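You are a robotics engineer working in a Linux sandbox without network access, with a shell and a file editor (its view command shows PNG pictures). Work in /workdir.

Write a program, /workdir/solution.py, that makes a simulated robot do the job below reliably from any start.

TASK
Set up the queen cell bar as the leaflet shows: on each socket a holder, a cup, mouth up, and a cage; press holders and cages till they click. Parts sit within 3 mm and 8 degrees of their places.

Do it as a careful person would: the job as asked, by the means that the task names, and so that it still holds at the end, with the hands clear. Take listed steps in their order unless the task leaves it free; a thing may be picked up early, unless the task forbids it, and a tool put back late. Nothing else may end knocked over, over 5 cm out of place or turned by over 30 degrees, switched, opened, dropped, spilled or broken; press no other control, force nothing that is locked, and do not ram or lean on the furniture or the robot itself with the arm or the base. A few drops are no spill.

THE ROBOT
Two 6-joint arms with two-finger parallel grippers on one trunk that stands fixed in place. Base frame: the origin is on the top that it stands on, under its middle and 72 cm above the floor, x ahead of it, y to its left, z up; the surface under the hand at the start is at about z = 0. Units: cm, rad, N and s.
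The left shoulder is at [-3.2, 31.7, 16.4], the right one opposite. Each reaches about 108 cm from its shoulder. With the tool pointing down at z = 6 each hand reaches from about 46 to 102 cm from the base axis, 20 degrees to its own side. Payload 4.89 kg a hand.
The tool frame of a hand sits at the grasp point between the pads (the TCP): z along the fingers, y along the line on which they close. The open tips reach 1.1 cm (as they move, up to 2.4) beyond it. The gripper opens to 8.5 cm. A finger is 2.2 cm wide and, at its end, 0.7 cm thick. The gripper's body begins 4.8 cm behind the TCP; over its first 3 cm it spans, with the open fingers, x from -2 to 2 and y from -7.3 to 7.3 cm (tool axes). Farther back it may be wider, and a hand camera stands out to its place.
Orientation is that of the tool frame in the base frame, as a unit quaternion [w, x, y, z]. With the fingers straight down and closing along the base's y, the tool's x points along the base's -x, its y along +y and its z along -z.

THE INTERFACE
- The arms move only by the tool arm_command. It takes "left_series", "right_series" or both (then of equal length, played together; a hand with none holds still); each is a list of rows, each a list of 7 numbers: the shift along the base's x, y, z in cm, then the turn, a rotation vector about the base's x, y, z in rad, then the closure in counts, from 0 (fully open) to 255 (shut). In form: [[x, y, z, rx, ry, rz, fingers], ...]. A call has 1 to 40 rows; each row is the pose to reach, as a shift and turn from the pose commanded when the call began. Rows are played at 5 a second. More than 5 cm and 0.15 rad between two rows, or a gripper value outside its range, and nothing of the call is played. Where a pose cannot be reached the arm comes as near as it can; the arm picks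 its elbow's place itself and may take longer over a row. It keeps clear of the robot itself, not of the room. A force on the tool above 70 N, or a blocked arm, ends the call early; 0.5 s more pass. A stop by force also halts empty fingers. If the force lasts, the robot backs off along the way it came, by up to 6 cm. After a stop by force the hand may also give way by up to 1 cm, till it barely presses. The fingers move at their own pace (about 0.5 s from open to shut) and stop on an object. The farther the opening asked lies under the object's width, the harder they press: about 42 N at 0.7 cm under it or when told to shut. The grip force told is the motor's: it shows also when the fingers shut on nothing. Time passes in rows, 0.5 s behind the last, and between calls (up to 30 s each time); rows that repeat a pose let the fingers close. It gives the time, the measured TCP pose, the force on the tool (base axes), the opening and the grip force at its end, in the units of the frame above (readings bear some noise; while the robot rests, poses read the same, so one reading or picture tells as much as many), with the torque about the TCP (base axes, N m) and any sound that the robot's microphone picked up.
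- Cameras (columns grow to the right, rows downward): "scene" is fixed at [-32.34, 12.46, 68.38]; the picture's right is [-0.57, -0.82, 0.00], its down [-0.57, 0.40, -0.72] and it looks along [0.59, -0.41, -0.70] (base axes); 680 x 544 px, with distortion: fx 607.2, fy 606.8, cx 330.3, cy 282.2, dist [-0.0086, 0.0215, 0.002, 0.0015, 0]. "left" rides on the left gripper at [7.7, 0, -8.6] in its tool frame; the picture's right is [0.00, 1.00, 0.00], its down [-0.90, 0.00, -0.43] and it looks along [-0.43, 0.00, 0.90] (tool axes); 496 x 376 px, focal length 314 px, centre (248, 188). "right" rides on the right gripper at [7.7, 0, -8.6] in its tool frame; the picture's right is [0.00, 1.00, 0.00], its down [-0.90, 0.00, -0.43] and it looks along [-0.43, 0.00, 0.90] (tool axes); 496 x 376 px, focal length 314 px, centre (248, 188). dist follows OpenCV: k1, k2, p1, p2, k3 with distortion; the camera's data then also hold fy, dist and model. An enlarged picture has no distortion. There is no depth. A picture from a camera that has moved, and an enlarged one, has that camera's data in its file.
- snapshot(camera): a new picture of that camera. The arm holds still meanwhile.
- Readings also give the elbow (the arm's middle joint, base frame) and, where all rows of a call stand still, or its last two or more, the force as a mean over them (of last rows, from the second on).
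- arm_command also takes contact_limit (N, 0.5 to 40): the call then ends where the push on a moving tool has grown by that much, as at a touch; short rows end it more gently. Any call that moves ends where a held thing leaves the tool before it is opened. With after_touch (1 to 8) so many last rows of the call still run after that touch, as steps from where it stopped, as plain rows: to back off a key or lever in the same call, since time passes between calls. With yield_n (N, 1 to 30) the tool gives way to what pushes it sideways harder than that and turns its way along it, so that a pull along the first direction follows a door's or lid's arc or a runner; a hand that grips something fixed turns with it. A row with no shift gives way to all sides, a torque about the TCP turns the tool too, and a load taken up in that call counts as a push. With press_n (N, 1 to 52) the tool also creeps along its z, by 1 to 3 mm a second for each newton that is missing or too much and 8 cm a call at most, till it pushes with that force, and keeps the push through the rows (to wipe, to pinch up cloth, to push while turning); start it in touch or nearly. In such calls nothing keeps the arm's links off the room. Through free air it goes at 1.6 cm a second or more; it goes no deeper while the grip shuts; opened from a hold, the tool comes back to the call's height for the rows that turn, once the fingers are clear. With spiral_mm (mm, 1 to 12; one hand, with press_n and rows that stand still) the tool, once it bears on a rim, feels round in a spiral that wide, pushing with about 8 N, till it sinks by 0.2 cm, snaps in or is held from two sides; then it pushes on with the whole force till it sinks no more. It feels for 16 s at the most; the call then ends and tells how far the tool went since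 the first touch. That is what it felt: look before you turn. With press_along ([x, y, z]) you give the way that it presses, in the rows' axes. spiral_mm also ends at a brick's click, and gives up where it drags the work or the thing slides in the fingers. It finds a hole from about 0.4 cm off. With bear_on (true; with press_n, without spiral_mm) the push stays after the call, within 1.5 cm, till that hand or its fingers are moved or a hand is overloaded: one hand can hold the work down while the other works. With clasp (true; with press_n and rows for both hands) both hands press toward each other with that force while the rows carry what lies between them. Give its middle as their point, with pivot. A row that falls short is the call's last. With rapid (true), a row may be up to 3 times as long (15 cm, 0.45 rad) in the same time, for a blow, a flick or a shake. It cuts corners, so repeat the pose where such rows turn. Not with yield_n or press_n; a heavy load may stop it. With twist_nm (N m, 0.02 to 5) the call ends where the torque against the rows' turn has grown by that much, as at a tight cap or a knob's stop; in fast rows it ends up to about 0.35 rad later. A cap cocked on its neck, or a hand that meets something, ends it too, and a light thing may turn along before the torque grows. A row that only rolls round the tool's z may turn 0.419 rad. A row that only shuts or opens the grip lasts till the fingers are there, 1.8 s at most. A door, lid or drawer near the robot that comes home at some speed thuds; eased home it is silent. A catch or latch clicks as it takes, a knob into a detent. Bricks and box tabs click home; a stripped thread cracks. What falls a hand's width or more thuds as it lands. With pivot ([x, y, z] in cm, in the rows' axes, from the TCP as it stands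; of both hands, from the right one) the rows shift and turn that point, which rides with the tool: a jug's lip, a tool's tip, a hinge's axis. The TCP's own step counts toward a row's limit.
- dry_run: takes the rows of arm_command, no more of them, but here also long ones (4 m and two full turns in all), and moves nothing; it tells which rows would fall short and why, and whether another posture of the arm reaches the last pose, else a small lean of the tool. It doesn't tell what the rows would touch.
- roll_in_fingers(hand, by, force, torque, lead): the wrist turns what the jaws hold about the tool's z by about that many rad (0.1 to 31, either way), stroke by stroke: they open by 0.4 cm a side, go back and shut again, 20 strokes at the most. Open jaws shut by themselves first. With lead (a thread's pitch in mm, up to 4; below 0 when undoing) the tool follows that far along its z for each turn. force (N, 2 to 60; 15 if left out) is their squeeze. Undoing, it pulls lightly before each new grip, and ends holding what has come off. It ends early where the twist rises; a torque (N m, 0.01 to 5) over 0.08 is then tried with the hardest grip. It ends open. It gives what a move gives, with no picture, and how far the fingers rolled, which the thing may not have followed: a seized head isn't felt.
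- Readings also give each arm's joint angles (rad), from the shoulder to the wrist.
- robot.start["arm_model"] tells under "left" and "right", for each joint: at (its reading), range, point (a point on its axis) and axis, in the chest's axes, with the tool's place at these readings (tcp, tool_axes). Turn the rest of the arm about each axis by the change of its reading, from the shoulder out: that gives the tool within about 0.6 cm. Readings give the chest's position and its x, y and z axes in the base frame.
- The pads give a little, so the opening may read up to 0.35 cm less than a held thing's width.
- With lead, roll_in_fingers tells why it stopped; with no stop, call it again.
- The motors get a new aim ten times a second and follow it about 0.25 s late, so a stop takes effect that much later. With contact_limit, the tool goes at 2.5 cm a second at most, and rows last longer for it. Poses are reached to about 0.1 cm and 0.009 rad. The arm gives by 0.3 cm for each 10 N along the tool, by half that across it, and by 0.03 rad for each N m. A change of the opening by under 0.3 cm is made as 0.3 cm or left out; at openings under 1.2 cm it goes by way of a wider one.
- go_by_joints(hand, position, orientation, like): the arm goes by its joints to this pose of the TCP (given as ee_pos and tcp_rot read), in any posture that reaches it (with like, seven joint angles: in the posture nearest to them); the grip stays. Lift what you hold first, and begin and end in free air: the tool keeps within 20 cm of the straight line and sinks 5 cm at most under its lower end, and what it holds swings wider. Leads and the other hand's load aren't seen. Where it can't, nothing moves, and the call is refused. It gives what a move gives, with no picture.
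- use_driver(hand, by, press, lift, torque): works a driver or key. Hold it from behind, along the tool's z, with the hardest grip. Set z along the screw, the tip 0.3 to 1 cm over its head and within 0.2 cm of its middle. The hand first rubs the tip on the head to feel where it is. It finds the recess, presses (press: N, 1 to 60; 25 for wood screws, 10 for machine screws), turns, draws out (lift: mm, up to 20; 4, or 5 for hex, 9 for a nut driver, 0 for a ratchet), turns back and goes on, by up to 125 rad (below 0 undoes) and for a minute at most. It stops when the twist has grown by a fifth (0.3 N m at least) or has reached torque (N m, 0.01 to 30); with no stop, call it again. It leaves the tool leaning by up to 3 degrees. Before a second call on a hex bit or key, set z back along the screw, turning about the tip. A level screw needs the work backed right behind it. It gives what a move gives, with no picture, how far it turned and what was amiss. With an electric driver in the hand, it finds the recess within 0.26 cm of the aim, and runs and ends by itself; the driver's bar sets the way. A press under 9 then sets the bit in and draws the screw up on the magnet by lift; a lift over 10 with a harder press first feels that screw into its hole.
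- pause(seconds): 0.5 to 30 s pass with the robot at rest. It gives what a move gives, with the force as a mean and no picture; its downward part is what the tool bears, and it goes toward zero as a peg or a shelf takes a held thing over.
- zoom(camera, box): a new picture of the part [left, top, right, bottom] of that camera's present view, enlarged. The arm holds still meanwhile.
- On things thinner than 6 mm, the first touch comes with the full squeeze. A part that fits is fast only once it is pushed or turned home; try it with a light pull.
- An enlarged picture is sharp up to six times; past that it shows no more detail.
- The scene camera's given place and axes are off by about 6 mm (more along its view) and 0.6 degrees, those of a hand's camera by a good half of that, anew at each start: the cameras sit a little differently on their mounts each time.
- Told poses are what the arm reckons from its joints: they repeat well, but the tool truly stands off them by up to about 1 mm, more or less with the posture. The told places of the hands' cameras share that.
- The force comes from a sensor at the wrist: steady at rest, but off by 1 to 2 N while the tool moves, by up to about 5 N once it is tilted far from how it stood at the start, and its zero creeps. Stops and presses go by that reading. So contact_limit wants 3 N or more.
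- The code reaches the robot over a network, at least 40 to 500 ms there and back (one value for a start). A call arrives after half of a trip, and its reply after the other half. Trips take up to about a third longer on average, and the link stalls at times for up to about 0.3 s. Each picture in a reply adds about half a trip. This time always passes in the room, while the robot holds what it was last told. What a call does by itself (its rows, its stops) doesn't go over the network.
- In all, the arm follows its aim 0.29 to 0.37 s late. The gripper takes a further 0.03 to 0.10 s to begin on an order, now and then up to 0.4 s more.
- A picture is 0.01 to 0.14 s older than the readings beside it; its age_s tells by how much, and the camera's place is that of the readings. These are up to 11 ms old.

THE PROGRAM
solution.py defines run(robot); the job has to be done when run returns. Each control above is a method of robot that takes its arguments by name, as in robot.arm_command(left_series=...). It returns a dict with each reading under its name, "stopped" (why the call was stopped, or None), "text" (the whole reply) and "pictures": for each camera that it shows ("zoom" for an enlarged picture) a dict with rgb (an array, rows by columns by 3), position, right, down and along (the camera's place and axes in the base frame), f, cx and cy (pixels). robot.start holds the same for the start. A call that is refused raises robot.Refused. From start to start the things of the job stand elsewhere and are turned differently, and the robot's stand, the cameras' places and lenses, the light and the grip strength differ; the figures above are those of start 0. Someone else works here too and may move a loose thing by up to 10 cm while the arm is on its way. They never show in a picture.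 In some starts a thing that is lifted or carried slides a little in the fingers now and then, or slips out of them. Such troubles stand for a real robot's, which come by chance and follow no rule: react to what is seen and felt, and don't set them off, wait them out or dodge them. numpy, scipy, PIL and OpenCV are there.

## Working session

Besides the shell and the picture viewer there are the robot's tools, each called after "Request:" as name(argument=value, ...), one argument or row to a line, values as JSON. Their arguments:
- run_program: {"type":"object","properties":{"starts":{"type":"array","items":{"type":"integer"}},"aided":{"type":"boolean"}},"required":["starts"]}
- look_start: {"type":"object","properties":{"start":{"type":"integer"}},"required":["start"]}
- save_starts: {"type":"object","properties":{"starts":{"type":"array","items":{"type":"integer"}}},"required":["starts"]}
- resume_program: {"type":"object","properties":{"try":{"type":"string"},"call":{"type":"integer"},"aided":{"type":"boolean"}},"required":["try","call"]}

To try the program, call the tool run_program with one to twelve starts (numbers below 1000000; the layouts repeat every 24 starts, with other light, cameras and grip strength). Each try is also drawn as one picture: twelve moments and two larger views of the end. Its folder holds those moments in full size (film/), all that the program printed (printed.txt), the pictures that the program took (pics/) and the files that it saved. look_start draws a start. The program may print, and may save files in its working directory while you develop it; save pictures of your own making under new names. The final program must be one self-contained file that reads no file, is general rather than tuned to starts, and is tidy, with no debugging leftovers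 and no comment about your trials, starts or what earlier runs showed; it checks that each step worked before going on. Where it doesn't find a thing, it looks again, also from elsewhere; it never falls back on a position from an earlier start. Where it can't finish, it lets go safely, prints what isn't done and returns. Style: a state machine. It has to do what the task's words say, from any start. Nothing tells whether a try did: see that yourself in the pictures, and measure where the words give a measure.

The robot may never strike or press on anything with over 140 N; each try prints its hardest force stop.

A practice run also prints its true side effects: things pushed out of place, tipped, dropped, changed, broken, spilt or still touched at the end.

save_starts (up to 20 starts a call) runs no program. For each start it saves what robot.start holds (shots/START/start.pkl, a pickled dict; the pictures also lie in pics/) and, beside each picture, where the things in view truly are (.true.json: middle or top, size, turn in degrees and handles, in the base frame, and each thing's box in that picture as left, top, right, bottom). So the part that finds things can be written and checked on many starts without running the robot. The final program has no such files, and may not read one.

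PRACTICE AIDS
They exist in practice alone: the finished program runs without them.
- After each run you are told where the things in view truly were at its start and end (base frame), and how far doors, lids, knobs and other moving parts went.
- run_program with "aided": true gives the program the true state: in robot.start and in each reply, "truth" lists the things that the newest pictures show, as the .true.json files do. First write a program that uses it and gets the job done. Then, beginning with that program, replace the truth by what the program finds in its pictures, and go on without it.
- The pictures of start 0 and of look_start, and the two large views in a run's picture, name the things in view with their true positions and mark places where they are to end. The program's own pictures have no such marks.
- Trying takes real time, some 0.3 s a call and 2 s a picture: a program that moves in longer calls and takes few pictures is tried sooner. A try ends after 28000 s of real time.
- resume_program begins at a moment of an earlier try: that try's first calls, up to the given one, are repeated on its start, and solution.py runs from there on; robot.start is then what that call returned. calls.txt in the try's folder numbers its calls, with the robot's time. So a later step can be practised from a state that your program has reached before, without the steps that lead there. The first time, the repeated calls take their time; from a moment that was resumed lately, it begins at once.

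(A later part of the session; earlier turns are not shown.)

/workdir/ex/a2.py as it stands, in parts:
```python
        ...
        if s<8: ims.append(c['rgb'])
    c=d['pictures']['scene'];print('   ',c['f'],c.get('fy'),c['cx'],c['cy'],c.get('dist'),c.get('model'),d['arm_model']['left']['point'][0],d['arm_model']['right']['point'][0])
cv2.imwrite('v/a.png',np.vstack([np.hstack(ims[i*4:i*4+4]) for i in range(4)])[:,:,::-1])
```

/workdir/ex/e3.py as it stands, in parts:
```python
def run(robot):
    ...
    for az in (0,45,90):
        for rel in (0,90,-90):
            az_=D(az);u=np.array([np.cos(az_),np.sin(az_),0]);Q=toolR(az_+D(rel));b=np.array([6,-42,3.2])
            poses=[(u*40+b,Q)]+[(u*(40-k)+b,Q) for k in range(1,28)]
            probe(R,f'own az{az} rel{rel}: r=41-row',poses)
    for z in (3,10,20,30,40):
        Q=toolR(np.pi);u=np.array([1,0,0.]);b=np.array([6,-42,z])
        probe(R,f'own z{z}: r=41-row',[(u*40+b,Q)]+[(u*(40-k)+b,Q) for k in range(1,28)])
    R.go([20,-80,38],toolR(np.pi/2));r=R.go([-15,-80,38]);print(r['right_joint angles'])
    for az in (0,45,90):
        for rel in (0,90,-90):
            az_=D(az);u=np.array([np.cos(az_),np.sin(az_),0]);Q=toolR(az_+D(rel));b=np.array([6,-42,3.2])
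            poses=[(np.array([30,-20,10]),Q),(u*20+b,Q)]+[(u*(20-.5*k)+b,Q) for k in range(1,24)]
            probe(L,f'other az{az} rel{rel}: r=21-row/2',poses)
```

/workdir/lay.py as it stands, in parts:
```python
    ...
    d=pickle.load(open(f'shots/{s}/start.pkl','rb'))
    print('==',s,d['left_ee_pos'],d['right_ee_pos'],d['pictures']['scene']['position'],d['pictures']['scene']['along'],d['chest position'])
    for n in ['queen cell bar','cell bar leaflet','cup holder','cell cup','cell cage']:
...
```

View /workdir/v/a.png

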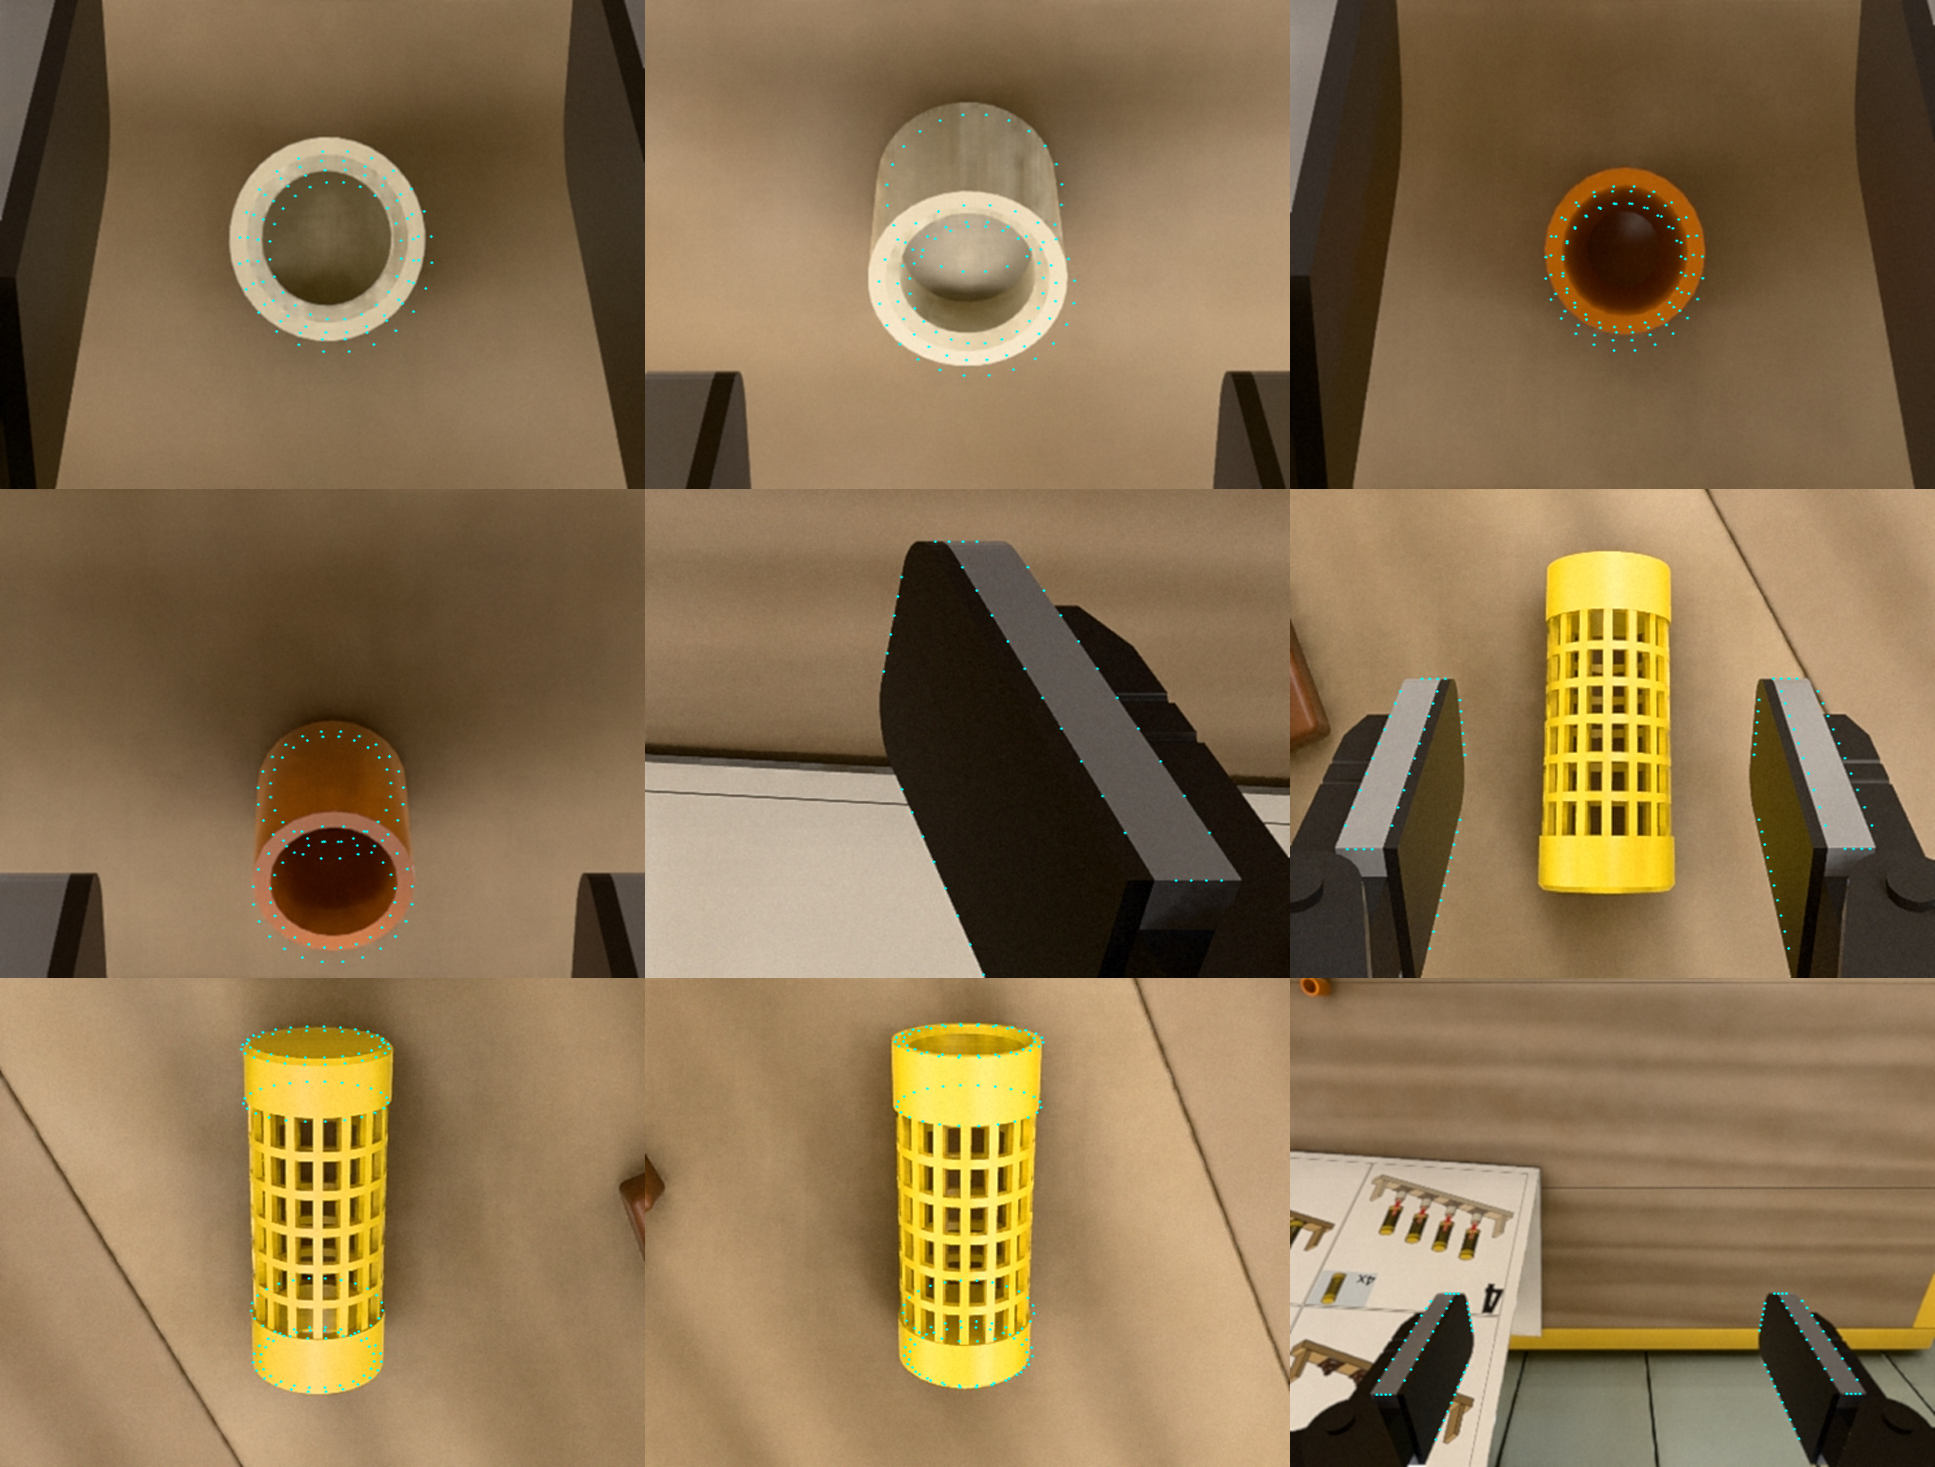

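```bash
cd /workdir; mkdir -p src; cat > src/00_head.py <<'E'
"""Sets up a queen cell bar: a holder on every socket, then the cups, then the cages.

The hand cameras find the things by their colours and measure them by fitting
their outlines. A model of the arms and the bench picks a hand, a grip and a
clear way for each part. A state machine (class Job) runs and checks the steps.
Lengths are in cm, angles in rad, forces in N; a pose is a 4 x 4 matrix.
"""
from dataclasses import dataclass, replace

import cv2
import numpy as np
from scipy.optimize import least_squares
from scipy.spatial.transform import Rotation

UP = np.array([0.0, 0.0, 1.0])


# ------------------------------------------------------------------ the things

@dataclass(frozen=True)
class Kind:
    """A kind of part: a tube whose axis points up once it is mounted."""
    name: str
    radius: float
    length: float
    seat: float     # height of its lower end when it is home
    entry: float    # height of its lower end when it meets what is on the socket
    bare: float     # length of its lower end that the fingers have to leave free
    squeeze: float  # how far under its width the fingers are told to close
    clicks: bool


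HOLDER = Kind("holder", 0.9, 2.0, seat=3.7, entry=4.5, bare=0.55, squeeze=0.8, clicks=True)
CUP = Kind("cup", 0.6, 1.6, seat=5.0, entry=5.7, bare=0.7, squeeze=0.3, clicks=False)
CAGE = Kind("cage", 1.35, 6.6, seat=2.9, entry=6.6, bare=2.2, squeeze=0.8, clicks=True)
STEPS = (HOLDER, CUP, CAGE)

SOCKETS = (-9.0, -3.0, 3.0, 9.0)  # along the bar, from its middle
BAR_HALF_WIDTH, BAR_TOP = 1.4, 2.6
PLATE_HALF_LENGTH, PLATE_TOP, PEG_TOP = 1.59, 2.88, 4.5
CRADLE = (17.6, 4.0, 1.2)  # half length, half width, height
BAR_BLOCKS = (  # middle along the bar, half length, half width, height
    (0.0, *CRADLE), (0.0, 17.0, 1.4, 2.9),
    (-12.8, 1.9, 2.5, 3.0), (12.8, 1.9, 2.5, 3.0),
    (-14.4, 0.5, 1.4, 7.2), (14.4, 0.5, 1.4, 7.2))
WALL_BEHIND_BAR = 50.0  # the cradle is screwed to a bench that stands at a wall
LEAFLET_HALF_WIDTH, LEAFLET_DEPTH, LEAFLET_HEIGHT = 21.0, 19.3, 26.5
LEAFLET_SLOPE = np.radians(62)


@dataclass(eq=False)
class Part:
    """A part: its middle and its axis, which points to the end that goes on top."""
    kind: Kind
    centre: np.ndarray
    axis: np.ndarray
    known: bool = False  # whether it has been seen which end is which
    failures: int = 0

    def along(self, height):
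        """The point of the axis that lies so far from the lower end."""
        return self.centre + np.multiply.outer(height - self.kind.length / 2, self.axis)

    def moved(self, pose):
        return replace(self, centre=place(pose, self.centre), axis=pose[:3, :3] @ self.axis)

    @property
    def lying(self):
        return abs(self.axis[2]) < 0.7


# -------------------------------------------------------------------- geometry

def norm(vectors):
    return np.sqrt(dot(vectors, vectors))


def dot(a, b):
    return np.einsum("...i,...i->...", a, b)


def unit(vectors):
    return vectors / np.maximum(norm(vectors), 1e-9)[..., None]


def level(yaw):
    """The level unit vector with this bearing."""
    return np.stack([np.cos(yaw), np.sin(yaw), np.zeros_like(yaw)], -1)


def bearing(vector):
    return np.arctan2(vector[..., 1], vector[..., 0])


def swing(first, second, angle):
    """The vector that has turned by this angle from the first toward the second."""
    angle = np.asarray(angle)[..., None]
    return np.cos(angle) * first + np.sin(angle) * second


def make_pose(axes, position):
    shape = np.broadcast_shapes(np.shape(axes)[:-2], np.shape(position)[:-1])
    pose = np.tile(np.eye(4), shape + (1, 1))
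    pose[..., :3, :3], pose[..., :3, 3] = axes, position
    return pose


def flat_pose(x, y, yaw):
    return make_pose(Rotation.from_rotvec(yaw * UP).as_matrix(), [x, y, 0.0])


def small_pose(shift_and_turn):
    return make_pose(Rotation.from_rotvec(shift_and_turn[3:]).as_matrix(), shift_and_turn[:3])


def shifted(pose, shift):
    return make_pose(pose[..., :3, :3], pose[..., :3, 3] + shift)


def place(pose, points):
    """Points that are given in the frame of a pose, in the frame around it."""
    return np.asarray(points) @ pose[:3, :3].T + pose[:3, 3]


def local(pose, points):
    return (points - pose[:3, 3]) @ pose[:3, :3]


def difference(poses, origin):
    """Shifts and rotation vectors that lead from the origin to the poses."""
    turn = Rotation.from_matrix(poses[..., :3, :3] @ origin[:3, :3].T).as_rotvec()
    return np.concatenate([poses[..., :3, 3] - origin[:3, 3], turn], -1)


def tool_axes(yaw, tilt):
    """A tool whose jaws close level. Its camera is on the side of the bearing
    yaw, and the fingers swing from straight down toward that side by tilt."""
    side = level(np.asarray(yaw, float))
    x, z = swing(side, UP, tilt), swing(-UP, side, tilt)
    return np.stack([x, np.cross(z, x), z], -1)


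def grid(*values):
    """Every combination of the values, one in each row."""
    return np.stack(np.meshgrid(*values, indexing="ij"), -1).reshape(-1, len(values)).astype(float)
E
cat > src/10_room.py <<'E'


# ------------------------------------------------------- the arms and the room

UPPER_ARM, FOREARM, SIDE_OFFSET, WRIST_LINK, WRIST_TO_TCP = 42.5, 39.2, 13.4, 10.0, 24.2
PAD_HALF_WIDTH, PAD_TIP, PAD_LENGTH = 1.1, 2.42, 3.75
FULL_OPENING = 8.52
TRAVEL_FLOOR = 3.0  # on their way the hands stay above whatever lies about


class Arm:
    """Kinematics of an arm, for the posture with the elbow up and the wrist ahead."""

    def __init__(self, name, start):
        model = start["arm_model"][name]
        self.name, self.side = name, 1.0 if name == "left" else -1.0
        self.base = np.add(model["point"][0], start["chest position"])
        self.limits = np.delete(model["range"], 2, 0) + [0.08, -0.08]
        self.limits[2, 0] = 0.35
        self.limits[4] = 0.35, np.pi - 0.35
        self.joints = np.delete(start[name + "_joint angles"], 2)

    def skeleton(self, joints):
        """Inward direction, elbow, forearm's end, wrist direction and tool pose."""
        turn, lift, bend, pitch, lean, roll = np.moveaxis(joints, -1, 0)
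        ahead = level(-self.side * turn)
        inward = self.side * np.cross(ahead, UP)
        elbow = self.base + UPPER_ARM * swing(UP, ahead, lift)
        end = elbow + FOREARM * swing(UP, ahead, lift + bend)
        link = swing(ahead, -UP, lift + bend - pitch)
        z = swing(inward, swing(-UP, -ahead, lift + bend - pitch), lean)
        x = swing(-link, self.side * np.cross(z, link), roll)
        tcp = end + SIDE_OFFSET * inward + WRIST_LINK * link + WRIST_TO_TCP * z
        return inward, elbow, end, link, make_pose(np.stack([x, np.cross(z, x), z], -1), tcp)

    def forward(self, joints):
        return self.skeleton(joints)[-1]

    def solve(self, poses):
        """Joint angles for tool poses; NaN where a pose is out of reach."""
        x, z = poses[..., :3, 0], poses[..., :3, 2]
        wrist = poses[..., :3, 3] - WRIST_TO_TCP * z - self.base
        with np.errstate(invalid="ignore"):
            heading = bearing(wrist) + self.side * np.arcsin(SIDE_OFFSET / norm(wrist[..., :2]))
            ahead = level(heading)
            lean = np.arccos(self.side * dot(z, np.cross(ahead, UP)))
            droop = np.arctan2(-dot(z, ahead), -z[..., 2])
            link = swing(ahead, -UP, droop)
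            end = wrist - WRIST_LINK * link
            out, high = dot(end, ahead), end[..., 2]
            bend = np.arccos((out ** 2 + high ** 2 - UPPER_ARM ** 2 - FOREARM ** 2)
                             / (2 * UPPER_ARM * FOREARM))
        lift = np.arctan2(out, high) - np.arctan2(FOREARM * np.sin(bend),
                                                  UPPER_ARM + FOREARM * np.cos(bend))
        roll = np.arctan2(self.side * dot(x, np.cross(z, link)), -dot(x, link))
        joints = np.stack([-self.side * heading, lift, bend, lift + bend - droop, lean, roll], -1)
        allowed = ((joints > self.limits[:, 0]) & (joints < self.limits[:, 1])).all(-1)
        return np.where(allowed[..., None], joints, np.nan)

    def limbs(self, joints):
        """Capsules (end, end, radius): shoulder, upper arm, elbow, forearm, three wrist joints."""
        inward, elbow, end, link, tool = self.skeleton(joints)
        side, wrist = SIDE_OFFSET * inward, end + SIDE_OFFSET * inward + WRIST_LINK * link
        return [(self.base + 0 * inward, self.base + 16 * inward, 6.6),
                (self.base + side, elbow + side, 5.2),
                (elbow - inward, elbow + 16 * inward, 6.8),
                (elbow, end, 4.6),
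                (end - 3 * inward, end + side, 4.6),
                (end + side - 3.5 * link, wrist, 4.6),
                (wrist - 3.5 * tool[..., :3, 2], wrist + 9 * tool[..., :3, 2], 4.4)]


def hand_balls(opening):
    """Balls (x, y, z, radius in the tool frame) that fill the gripper and its camera."""
    half = opening / 2
    tip = PAD_TIP - 0.1 * (half - 0.6) ** 2
    finger = [(x, half + 0.35, tip - back, 0.35)
              for x in (-0.75, 0.0, 0.75) for back in (0.35, 1.1, 1.9, 2.8)]
    finger += [(0.0, half + 0.75, tip - back, 0.65) for back in (1.15, 2.1, 3.1)]
    finger += [(x, y, z, 0.9) for x in (-0.7, 0.7) for y, z in (
        (half + 0.9, tip - 4.3), (half + 2.4, tip - 5.0), (half / 2 + 4.3, tip - 7.2),
        (6.1, tip - 9.4))]
    finger += [(0.0, half / 2 + 0.8, -4.6, 1.9), (0.0, 2.2, -7.6, 2.2), (0.0, 2.8, -10.8, 1.3),
               (2.4, 1.4, -10.8, 1.3), (-4.3, 0.9, -9.3, 1.5), (-4.3, 0.9, -11.0, 1.5)]
    middle = [(0.0, 0.0, -12.6, 4.0), (5.5, 0.0, -11.3, 1.2), (8.3, 0.0, -9.85, 2.2)]
    return np.vstack([finger, np.multiply(finger, (1, -1, 1, 1)), middle])


def part_balls(part):
    inset = min(part.kind.radius, part.kind.length / 2)
    centres = part.along(np.linspace(inset, part.kind.length - inset, 4))
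    return np.column_stack([centres, np.full(4, 1.2 * part.kind.radius)])


def to_capsule(points, start, end, radius):
    start = np.asarray(start)[..., None, :]
    span = np.asarray(end)[..., None, :] - start
    share = np.clip(dot(points - start, span) / dot(span, span), 0, 1)
    return norm(points - start - share[..., None] * span) - radius


def to_corner(*excesses):
    """Distance to a body, from how far a point is beyond each of its square-set faces."""
    excess = np.stack(np.broadcast_arrays(*excesses), -1)
    return norm(np.maximum(excess, 0)) + np.minimum(excess.max(-1), 0)


def to_column(points, foot, radius, height):
    return to_corner(norm(points[..., :2] - foot[:2]) - radius, points[..., 2] - height)


def to_part(points, part):
    offset = points - part.centre
    height = offset @ part.axis
    return to_corner(norm(offset - height[..., None] * part.axis) - part.kind.radius,
                     abs(height) - part.kind.length / 2)


class Room:
    """What is known of the bench, and how much room it leaves the arms."""

    def __init__(self, arms):
        self.arms = arms
        self.bar = None      # pose: x along the bar, y toward the wall
        self.leaflet = None  # pose: the middle of its lower edge, y toward its back
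        self.bulky = []      # (foot, radius, height) of other things on the bench
        self.loose = []
        self.mounted = [0] * len(SOCKETS)  # how many parts each socket has

    def socket(self, index, height=0.0):
        return place(self.bar, [SOCKETS[index], 0.0, height])

    def other(self, arm):
        return next(each for each in self.arms if each is not arm)

    def to_furniture(self, points):
        """Room between points and the large fixed things, less a margin for each."""
        x, y, z = np.moveaxis(points, -1, 0)
        gaps = [to_column(points, np.zeros(2), 5.0, 4.5) - 1.1,
                to_column(points, np.zeros(2), 4.6, 9.0) - 0.6,
                to_corner(abs(x) - 7.6, abs(y) - 2.7, abs(z - 10.0) - 1.2) - 0.7,
                to_corner(np.hypot(x + 7.0, y) - 3.7, abs(z - 10.5) - 1.7) - 0.7,
                to_capsule(points, (-0.8, 0.0, 11.0), (-19.0, 0.0, 102.0), 2.0) - 1.0]
        for arm in self.arms:
            gaps += [to_column(points, arm.base, 7.6, 3.5) - 1.1,
                     to_column(points, arm.base, 6.3, 23.0) - 1.5]
        if self.leaflet is not None:
            across, back, _ = np.moveaxis(local(self.leaflet, points), -1, 0)
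            face = z * np.cos(LEAFLET_SLOPE) - back * np.sin(LEAFLET_SLOPE)
            profile = np.maximum(np.maximum(face, back - LEAFLET_DEPTH), z - LEAFLET_HEIGHT)
            gaps.append(to_corner(abs(across) - LEAFLET_HALF_WIDTH, profile) - 1.2)
        if self.bar is not None:
            gaps.append(WALL_BEHIND_BAR - local(self.bar, points)[..., 1])
        gaps += [to_column(points, *thing) - 1.5 for thing in self.bulky]
        return np.min(gaps, 0)

    def to_work(self, points, skip=None):
        """Room between points and the bar and the parts; skip is a part or a socket's index."""
        gaps = [to_part(points, part) - 0.25 for part in self.loose if part is not skip]
        if self.bar is not None:
            x, y, z = np.moveaxis(local(self.bar, points), -1, 0)
            gaps += [to_corner(abs(x - middle) - length, abs(y) - width, z - height) - 0.25
                     for middle, length, width, height in BAR_BLOCKS]
            for index, count in enumerate(self.mounted):
                if index != skip:
                    top = STEPS[count - 1].seat + STEPS[count - 1].length if count else PEG_TOP
                    radius = CAGE.radius if count == len(STEPS) else 1.1
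                    gaps.append(to_column(points, self.socket(index), radius, top) - 0.25)
        return np.min(gaps, 0) if gaps else np.full(points.shape[:-1], np.inf)

    def clearance(self, arm, joints, opening, held=None, skip=None, floor=0.0):
        """Least room around an arm in each posture; below zero it may touch something."""
        joints = np.atleast_2d(joints)
        result = np.full(len(joints), -np.inf)
        reached = ~np.isnan(joints[:, 0])
        if not reached.any():
            return result
        tool, limbs = arm.forward(joints[reached]), arm.limbs(joints[reached])
        balls = hand_balls(opening)
        if held is not None:
            balls = np.vstack([balls, part_balls(held)])
        groups = [(balls[:, :3] @ tool[:, :3, :3].swapaxes(1, 2) + tool[:, None, :3, 3], balls[:, 3])]
        for (start, end, radius), count in zip(limbs[:0:-1], (4, 4, 4, 8, 4, 7)):
            groups.append((np.linspace(end, start, count, axis=1), np.full(count, radius)))
        points = np.concatenate([group[0] for group in groups], 1)[:, :-2]
        radii = np.concatenate([group[1] for group in groups])[:-2]
        gaps = self.to_furniture(points)
        other = self.other(arm)
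        other_limbs, other_tool = other.limbs(other.joints), other.forward(other.joints)
        other_limbs.append((place(other_tool, [0, 0, -4]), place(other_tool, [2, 0, -10]), 8.5))
        for limb in other_limbs:
            gaps = np.minimum(gaps, to_capsule(points, *limb) - 1.5)
        hand, wrist = len(balls), len(balls) + 8
        for limb, count in zip(limbs, (wrist, wrist, wrist, hand)):
            gaps[:, :count] = np.minimum(gaps[:, :count], to_capsule(points[:, :count], *limb) - 1.3)
        low = points[..., 2] - radii < 13.0
        gaps[low] = np.minimum(gaps[low], self.to_work(points[low], skip))
        to_floor = np.where(radii > 1.0, points[..., 2] - 0.5, np.inf)
        gaps = np.minimum(gaps, points[..., 2] - floor if floor else to_floor)
        result[reached] = (gaps - radii).min(1)
        return result

    def in_sight(self, eyes, target):
        """Whether nothing large stands between each eye and the target."""
        points = np.linspace(target + 1.5 * UP, eyes, 14, axis=-2)[..., 1:, :]
        return (self.to_furniture(points) > 0.3).all(-1)

    def route(self, arm, goal, opening, held=None, floor=TRAVEL_FLOOR):
        """A clear way to the goal, as closely spaced joint angles, or None."""
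        def room_at(joints):
            return self.clearance(arm, joints, opening, held, floor=floor)

        def stretch(start, end):
            return np.linspace(start, end, int(norm((end - start) * LEVERS) / 1.2) + 2)

        def raised(joints, rise):
            return arm.solve(shifted(arm.forward(joints), rise * UP)) if rise else joints

        def way_through(*stops):
            if np.isnan(stops).any():
                return None
            stops = [arm.joints, *stops, goal]
            way = np.vstack([stretch(a, b) for a, b in zip(stops, stops[1:])])
            need = np.minimum(1.5, np.min(
                [gap - 0.25 + 0.08 * norm((way - end) * LEVERS) for end, gap in ends], 0))
            clear = all((room_at(way[::step]) >= need[::step]).all() for step in (6, 1))
            return way if clear else None

        ends = [(end, min(room_at(end)[0], 0.7)) for end in (arm.joints, goal)]
        for first, last in ((0, 0), (4, 0), (0, 4), (4, 4), (9, 4), (4, 9), (9, 9), (16, 16), (28, 28)):
            way = way_through(raised(arm.joints, first), raised(goal, last))
            if way is not None:
                return way
        chance = np.random.default_rng(0)
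        for spread in np.linspace(0.15, 0.8, 120):
            via = (arm.joints + goal) / 2 + chance.normal(0, spread, 6) - (0, spread / 2, 0, 0, 0, 0)
            via = np.clip(via, *arm.limits.T)
            if room_at(via)[0] > 1.5:
                rise = chance.choice((0, 4, 9), 2)
                way = way_through(raised(arm.joints, rise[0]), via, raised(goal, rise[1]))
                if way is not None:
                    return way
        return None
E
sed -i 's/^TRAVEL_FLOOR = .*/&\nLEVERS = np.array([70.0, 70.0, 50.0, 28.0, 26.0, 10.0])  # cm that a rad of each joint moves the hand/' src/10_room.py
cat > src/20_plan.py <<'E'


# ------------------------------------------------------------- choosing a grip

HOVER = 5.0          # the hand looks at a part from so far before its grip
OVER_SOCKET = 1.0    # and at a socket with the part so far above what is on it
LEANS = np.radians([-58, 46])  # how the tool may be tilted while it mounts a part


@dataclass
class Grip:
    """A way to take a loose part, and where the part then goes."""
    arm: Arm
    part: Part
    pose: np.ndarray
    approach: np.ndarray  # from the grip to the pose that the hand comes from
    opening: float
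    cost: float
    socket: int = None    # None: the part is put down again, for a better grip
    target: np.ndarray = None


def pad_cover(part, poses):
    """Where along a part's axis the pads begin, and how much of it they cover."""
    heights = np.linspace(0, part.kind.length, 67)
    points = (part.along(heights) - poses[:, None, :3, 3]) @ poses[:, :3, :3]
    inside = ((abs(points[..., 0]) < PAD_HALF_WIDTH) & (points[..., 2] < PAD_TIP)
              & (points[..., 2] > PAD_TIP - PAD_LENGTH))
    return heights[inside.argmax(1)], inside.sum(1) * heights[1]


def grip_poses(part):
    """Tool poses that have the part between the pads, with their tilts."""
    kind = part.kind
    if part.lying:
        reach = kind.length / 2 - 0.2
        yaw, tilt, station = grid(bearing(part.axis) + np.array([0, np.pi]),
                                  np.radians([-30, -15, 0, 15, 33, 39, 45, 51, 57, 62]),
                                  np.linspace(-reach, reach, 11)).T
        lowest = part.centre[2] - kind.radius + 0.22
    else:
        yaw, tilt, station = grid(np.radians(np.arange(0, 360, 15)),
                                  np.radians([-35, -25, -12, 0, 12, 25, 35, 45]), [0]).T
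        lowest = (part.centre[2] - kind.length / 2 + max(kind.bare, kind.length - 2.8)
                  + 0.05 - 0.12 * (tilt != 0))
    axes = tool_axes(yaw, tilt)
    pinch = np.stack([-0.6 * np.clip(tilt / 0.6, -1, 1), 0 * tilt, 0 * tilt + PAD_TIP - 0.45], -1)
    position = part.centre + station[:, None] * part.axis - np.einsum("nij,nj->ni", axes, pinch)
    position[:, 2] = lowest + PAD_TIP * np.cos(tilt) + PAD_HALF_WIDTH * abs(np.sin(tilt))
    return make_pose(axes, position), tilt


def lean_of(axis):
    """The tilt at which a tool holds upright a part that has this axis in its frame."""
    return np.arctan2(axis[..., 0], -axis[..., 2])


def tightness(clearance):
    """A cost that grows as room runs out."""
    return np.where(clearance > 0, 1.2 * np.maximum(1.5 - clearance, 0) ** 2, np.inf)


def travel(arm, joints, start=None):
    start = arm.joints if start is None else start
    return np.nan_to_num(abs(joints - start).max(-1), nan=np.inf, posinf=np.inf)


def clear_grips(room, arm, part, poses, costs):
    """The grips among these poses that the arm has room for, best first."""
    grips = []
    joints = arm.solve(poses)
    for slack, extra in ((1.5, 0.0), (0.8, 1.0)):
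        opening = 2 * part.kind.radius + slack
        gap = room.clearance(arm, joints, opening, skip=part)
        free = np.flatnonzero(gap > 0)
        for backward in (0.0, 1.0):
            approach = UP - backward * poses[free, :3, 2]
            approach *= HOVER / approach[:, 2:]
            least = np.min([gap[free]] + [
                room.clearance(arm, arm.solve(shifted(poses[free], share * approach)),
                               opening, skip=part) for share in (0.4, 1.0)], 0)
            cost = costs[free] + extra + 0.3 * backward + tightness(least) + 0.2 * travel(arm, joints[free])
            grips += [Grip(arm, part, poses[i], way, opening, value)
                      for i, way, value in zip(free, approach, cost) if np.isfinite(value)]
    return sorted(grips, key=lambda grip: grip.cost)


def holding_poses(held, axes, point):
    """Tool poses with these axes that bring the held part's lower end to the point."""
    return make_pose(axes, point - axes @ held.along(0.0))


def best_mounting(room, arm, held, sockets, start=None):
    """Cost, socket and tool pose of the best way to mount a held part."""
    kind = held.kind
    turns = np.radians([0, -15, 15, -30, 30, -45, 45])
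    side, turn = grid([-np.pi / 2, np.pi / 2], turns).T
    axes = tool_axes(bearing(room.bar[:3, 0]) + side + turn, lean_of(held.axis) + 0 * turn)
    best = np.inf, None, None
    for socket in sockets:
        poses = holding_poses(held, axes, room.socket(socket, kind.seat))
        rises = (-0.3, kind.entry - kind.seat + OVER_SOCKET, HOVER + 1.0)
        joints = [arm.solve(shifted(poses, rise * UP)) for rise in rises]
        gap = room.clearance(arm, np.vstack(joints), 2 * kind.radius + 1.0, skip=socket)
        cost = tightness(gap.reshape(3, -1).min(0)) + 1.5 * abs(turn) + 0.2 * travel(arm, joints[0], start)
        if cost.min() < best[0] - 0.5:
            best = cost.min(), socket, poses[cost.argmin()]
    return best


def direct_grip(room, arm, part, sockets):
    """The best grip in which this arm can take the part straight to a socket, or None."""
    kind = part.kind
    poses, _ = grip_poses(part)
    begin, cover = pad_cover(part, poses)
    lean = lean_of(part.axis @ poses[:, :3, :3])
    wanted = min(kind.length - kind.bare - 0.1, 2.1)
    usable = ((lean > LEANS[0]) & (lean < LEANS[1])
              & (begin > kind.bare - 0.1) & (cover > 0.7 * wanted))
    if not part.lying:
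        costs = 3.0 * abs(lean) + 1.0 * np.maximum(lean, 0)
    elif kind is CAGE:
        costs = 3.0 * abs(lean + np.pi / 4) + 0.5 * abs(begin - kind.length / 2)
    else:
        costs = 6.0 * abs(lean) + 3.0 * abs(begin - kind.bare - 0.1)
    best, tried = None, {}
    for grip in clear_grips(room, arm, part, poses[usable], costs[usable]):
        if best is not None and grip.cost + 0.3 > best.cost or len(tried) > 8:
            break
        held = part.moved(np.linalg.inv(grip.pose))
        key = round(float(lean_of(held.axis)), 2)
        if key not in tried:
            tried[key] = cost, socket, target = best_mounting(room, arm, held, sockets, arm.solve(grip.pose))
            if socket is not None and (best is None or grip.cost + cost < best.cost):
                best = replace(grip, cost=grip.cost + cost, socket=socket, target=target)
    return best


def resting_poses(held, axes, spot):
    """Tool poses with these axes that put the held part down on the bench at the spot."""
    centre, axis = axes @ held.centre, axes @ held.axis
    slope = np.minimum(abs(axis[:, 2]), 1.0)
    under_part = held.kind.length / 2 * slope + held.kind.radius * np.sqrt(1 - slope ** 2) - centre[:, 2]
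    under_pads = PAD_HALF_WIDTH * abs(axes[:, 2, 0]) - PAD_TIP * axes[:, 2, 2]
    position = spot - centre
    position[:, 2] = np.maximum(under_part + 0.03, under_pads + 0.2)
    return make_pose(axes, position)


def resting_places(room, arm, held, tilt, near, skip=None):
    """Yields tool poses that put a held part down in the open, the nearest first."""
    spots = place(room.bar, grid(np.arange(-30, 31, 6), np.arange(-20, 21, 4), [0]))
    space = np.minimum(room.to_work(spots + UP, skip), room.to_furniture(spots + UP) - 3.0)
    order = np.argsort(norm(spots - near) - 4.0 * np.minimum(space, 8.0))
    yaws = np.radians(np.arange(0, 360, 30))
    for spot in spots[order[space[order] > 4.5]][:14]:
        poses = resting_poses(held, tool_axes(yaws, tilt + 0 * yaws), spot)
        joints = [arm.solve(shifted(poses, rise * UP)) for rise in (0.0, HOVER)]
        gap = room.clearance(arm, np.vstack(joints), 2 * held.kind.radius + 1.5, skip=skip)
        yield from poses[gap.reshape(2, -1).min(0) > 0.3]


def relay_grip(room, arm, part, sockets):
    """A grip and a place to put the part down such that it can be mounted from there, or None."""
    poses, tilts = grip_poses(part)
    begin, cover = pad_cover(part, poses)
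    overturned = not part.lying and part.axis[2] < 0
    usable = (cover > min(0.4 * part.kind.length, 1.4)) & (tilts < -0.5 if overturned else True)
    costs = 2.0 * abs(tilts) + 0.5 * abs(begin + cover / 2 - part.kind.length / 2)
    for grip in clear_grips(room, arm, part, poses[usable], costs[usable])[:1]:
        held = part.moved(np.linalg.inv(grip.pose))
        tilt = lean_of(grip.pose[2, :3]) + overturned * np.pi / 2
        best = None
        for count, target in enumerate(resting_places(room, arm, held, tilt, part.centre, part)):
            later = Room(room.arms)
            vars(later).update(vars(room), loose=[each for each in room.loose if each is not part])
            for taker in room.arms if count > 20 else [arm]:
                sequel = with_other_at_rest(later, taker, direct_grip, held.moved(target), sockets)
                if sequel is not None and (best is None or sequel.cost < best[0]):
                    best = sequel.cost, target
            if best is not None and count >= 11 or count > 60:
                break
        if best is not None:
            return replace(grip, cost=grip.cost + best[0], target=best[1])
    return None


def rest_posture(room, arm):
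    """Raised, and turned outward as far as the wall allows, so that the shoulder is out of the way."""
    turns = np.arange(0.7, -2.65, -0.05)
    postures = np.array([(turn, -0.2, 0.95, 0.75, np.pi / 2, 0.0) for turn in turns])
    if room.bar is None:
        return np.r_[arm.joints[0], postures[0, 1:]]
    _, _, end, link, _ = arm.skeleton(postures)
    free = local(room.bar, end + WRIST_LINK * link)[:, 1] < WALL_BEHIND_BAR - 10.0
    return postures[-1 if free.all() else max(free.argmin() - 1, 0)]


def with_other_at_rest(room, arm, planner, *arguments):
    """Plans for an arm as if the other one had already made way."""
    other = room.other(arm)
    joints, other.joints = other.joints, rest_posture(room, other)
    try:
        return planner(room, arm, *arguments)
    finally:
        other.joints = joints
E
cat > dev.py <<'E'
import json,pickle,glob,time,sys
SRC=''.join(open(f).read() for f in sorted(glob.glob('/workdir/src/*.py')))
exec(compile(SRC,'src','exec'))
np.set_printoptions(precision=2,suppress=True,linewidth=170)
KN={'cup holder':HOLDER,'cell cup':CUP,'cell cage':CAGE}
BARS={10:(23.5,0,-90),18:(18.5,-15,-90),20:(28.5,-5,-90)}
def truth(s):
    th={}
    for c in ['scene','left','right']:
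        for t in json.load(open(f'/workdir/shots/{s%24}/pics/000_{c}.true.json'))['things']: th[(t['name'],tuple(t['centre']))]=t
    return list(th.values())
def true_room(s):
    st=pickle.load(open(f'/workdir/shots/{s%24}/start.pkl','rb'))
    room=Room([Arm('left',st),Arm('right',st)]);b=BARS.get(s%24)
    for t in truth(s):
        y=np.radians(t['yaw'])
        if t['name'] in KN: room.loose.append(Part(KN[t['name']],np.array(t['centre'])*[1,1,1.35/1.4 if t['tilt'] else 1],level(y) if t['tilt'] else UP,True))
        if t['name']=='queen cell bar': b=(*t['centre'][:2],t['yaw'])
        if 'leaflet' in t['name']: room.leaflet=flat_pose(*t['centre'][:2],y)@flat_pose(0,-9.65,0)
    room.bar=flat_pose(b[0],b[1],np.radians(b[2]));room.bulky=[(place(room.bar,[50,37,0]),10,17)]
    return room
E
cat > ex/t1.py <<'E'
exec(open('dev.py').read())
for s in range(24):
    room=true_room(s);out=[];t0=time.time()
    for a in room.arms: a.joints=rest_posture(room,a)
    for li,kind in enumerate(STEPS):
        room.mounted=[li]*4
        for p in [p for p in room.loose if p.kind is kind]:
            r=''
            for a in room.arms:
                g=direct_grip(room,a,p,range(4))
                if g:
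                    q0=a.joints;h=p.moved(np.linalg.inv(g.pose));q=a.solve(shifted(g.pose,g.approach));w=room.route(a,q,g.opening);a.joints=q
                    w2=room.route(a,a.solve(shifted(g.target,(kind.entry-kind.seat+1)*UP)),2*kind.radius,h);a.joints=q0
                    ns=sum(best_mounting(room,a,h,[k])[1] is not None for k in range(4))
                    r+=f"{a.name[0]}{g.cost:.0f}/{np.degrees(lean_of(g.pose[2,:3])):.0f}"+('' if ns==4 else f's{ns}')+('' if w is not None else '!1')+('' if w2 is not None else '!2')
            if not r:
                r='RELAY:'+''.join(a.name[0] for a in room.arms if relay_grip(room,a,p,range(4)))+str(p.centre[:2])
            out.append(r)
        room.loose=[p for p in room.loose if p.kind is not kind];out.append('|')
    print(s,' '.join(out),f'{time.time()-t0:.0f}s',flush=True)
E
python3 ex/t1.py
```

```text
0 l2/-12r2/0 l2/0r1/0 l1/0r2/-25 l6/-35r6/-25!1!2 | l0/0r2/-12 l0/0r1/0 l0/0r1/12 l1/-12r1/0 | r2/39 r1/39 l3/33r2/39 r1/39 | 8s
1 l1/0r1/0 l1/0r1/0 l2/0r1/0 l1/0r1/0 | l1/0r1/0 l1/0r1/0 l1/0r1/0 l1/0r1/0 | r1/51 RELAY:lr[ 34.1 -43.7] l1/45r1/45 RELAY:lr[16.5 -5. ] | 13s
2 l3/-25r1/0 l1/0r1/0 l1/0r1/0 l2/0r1/0 | l1/0r1/0 l1/-12r1/0 l1/0r1/0 l1/0r1/0 | l1/45r1/45 l2/39r2/45 l1/45r1/45 l1/45r1/45 | 9s
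3 l1/0r3/-25 l2/-12r2/12 l1/0r2/-25 l2/-12r2/0 | l0/0r1/0 l1/-12r1/0 l2/-25r1/0 l0/0r2/-12 | r1/39 r1/39 r1/39 l2/33s3r2/33 | 6s
4 l1/0r2/0 l1/0r1/0 l1/0r2/-25 | l2/-25r1/0 l2/-12r1/0 l0/0r1/0 | r1/39 l6/33s3 l4/33 RELAY:lr[ 18.9 -31.3] | 6s
5 l1/0r1/0 l1/0r1/0 l2/12r1/0 l4/-35r3/-25 | l1/0r2/-12 l1/0r1/0 l1/0r1/0 l1/0r1/0 | r1/45 l1/45r1/45 l1/45r1/45 l1/45r1/45 | 8s
6 l2/12r1/0 l1/0r1/0 l1/0r1/0 l1/0r1/0 | l1/0r1/0 l1/0r2/-12 l1/0r1/0 l1/0r1/0 | l1/45r3/33 l2/33r2/33 RELAY:lr[  5.3 -12.1] l1/51r1/45 | 10s
7 l3/-25r3/-25 l1/0r1/0 l1/0r2/-12 l1/0r1/0 | l1/0r1/0 l1/-12r1/0 l1/0r1/0 l1/0r1/0 | l2/33r2/33 l1/45r1/45 l2/39r2/39 RELAY:lr[ 21.6 -22.3] | 11s
8 l1/0r1/0 l1/0r2/0 l1/0r3/-25 l1/0r1/0 | l3/-12r3/-12 l2/-25r1/0 l0/0r1/0 l1/12r1/0 | l4/33s3r4/33 l3/33s3r3/33 r1/39 | 6s
9 l1/0r2/0 l1/0r1/0 l2/12r2/12 l1/0r2/0 | l0/0r2/-12 l0/0r1/0 l2/-25r3/-35 l1/-12r1/0 | RELAY:r[ 38.4 -49.9] RELAY:lr[ 18.7 -32.1] r4/33 l2/45r2/39 | 8s
10 l2/-12r2/-12 l2/0r1/0 l1/0r1/0 | l1/0r1/0 l2/-25r2/-25 l2/0r2/0 l2/-12r1/0 | l2/45r2/45 l1/45r1/45 RELAY:lr[ 22.8 -34.1] r1/39 | 8s
11 l1/0r2/0 l1/0r2/0 l2/-12r2/0 | l4/25r4/25 l0/0r2/-12 l1/0r1/0 l0/0r1/0 | r2/39 r4/33 RELAY:r[ 40.8 -61.3] RELAY:r[ 30.9 -56.4] | 7s
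12 l1/0r2/0 l1/0r2/-12 l2/-12r2/12 l3/-35r3/-25 | l0/0r1/0 l0/0r3/-25 l1/0r1/0 | r1/39 r3/45 RELAY:[ 40.2 -25.9] r1/39 | 6s
13 l1/0r2/-25 l1/0r1/0 l1/0r1/0 l2/-12r1/0 | l0/0r1/12 l1/-12r1/-12 l1/0r1/0 l0/0r2/-12 | RELAY:r[ 66.4 -23.9] l3/45r2/39 l3/45r1/39 r4/33 | 7s
14 l1/0r2/-12 l1/0r2/0 l2/-12r2/0 | l1/0r1/0 l0/0r1/0 l2/-25r3/-35 l0/0r1/0 | l2/33s3r3/39 r2/39 l3/39 r1/39 | 6s
15 l1/0r1/0 l1/0r1/0 l1/0r2/0 l1/0r1/0 | l1/0r1/0 l1/0r1/0 l1/0r1/0 l1/0r1/0 | l2/39r1/39 l3/39r2/33 l2/39r2/39 l2/39r1/45 | 9s
16 l1/0r1/0 l1/0r1/0 l1/0r1/0 l1/0r1/0 | l1/0r1/0 l1/0r1/0 l1/0r1/0 l1/-12r1/0 | RELAY:lr[ 16.5 -20.1] RELAY:lr[ 42.5 -41. ] l2/39r1/45 r1/45 | 13s
17 l3/25r3/25 l1/0r2/0 l1/0r2/0 l1/0r2/0 | l2/-25r3/-35 l0/0r1/0 l0/0r1/0 | r1/39 RELAY:lr[ 23.2 -41.4] r2/39 r2/45 | 6s
18 l1/0r2/0 l1/0r1/0 | l1/0r1/0 l1/0r1/0 l1/0r1/0 | l1/45r1/39 RELAY:lr[ 19.7 -37.1] l5/33 l1/45r1/45 | 9s
19 l2/12r2/0 l1/0r2/-12 l3/-35r3/-35 l1/0r1/0 | l1/0r1/0 l1/0r1/0 l2/25r1/0 l1/0r1/0 | l1/45r2/33 l1/39r1/39 RELAY:lr[ 40.  -32.8] l2/45 | 10s
20 l1/0r1/0 l1/0r1/0 l2/0r2/0 | l1/0r1/0 l1/0r1/0 l1/0r1/0 l1/0r1/0 | RELAY:[ 22.7 -15.4] l1/39r1/39 l2/39r1/45 l1/45r1/45 | 8s
21 l3/25r3/25 l1/0r1/0 l2/-12r2/0 | l0/0r1/0 l0/0r2/-12 l1/-12r1/0 l1/0r2/-25 | l2/45r1/39 l2/39 r3/45 r1/39 | 5s
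22 l3/-12r5/-35 l1/0r4/-25 l1/0r2/-12 l2/-12r2/0 | l2/-25r1/0 l2/25r1/0 l0/0r2/-25 | r2/39 r1/39 RELAY:lr[ 29.5 -41.1] RELAY:lr[ 17.1 -32.9] | 6s
23 RELAY:[9.4 0.7] l1/0r4/-35 l2/-12!1!2r6/-35!1!2 | l1/-12r2/-12 l0/0r1/0 l1/-12r1/0 l0/0r2/-12 | r1/45 l2/45 RELAY:lr[ 26.5 -46.3] RELAY:lr[ 17.  -33.2] | 10s
```

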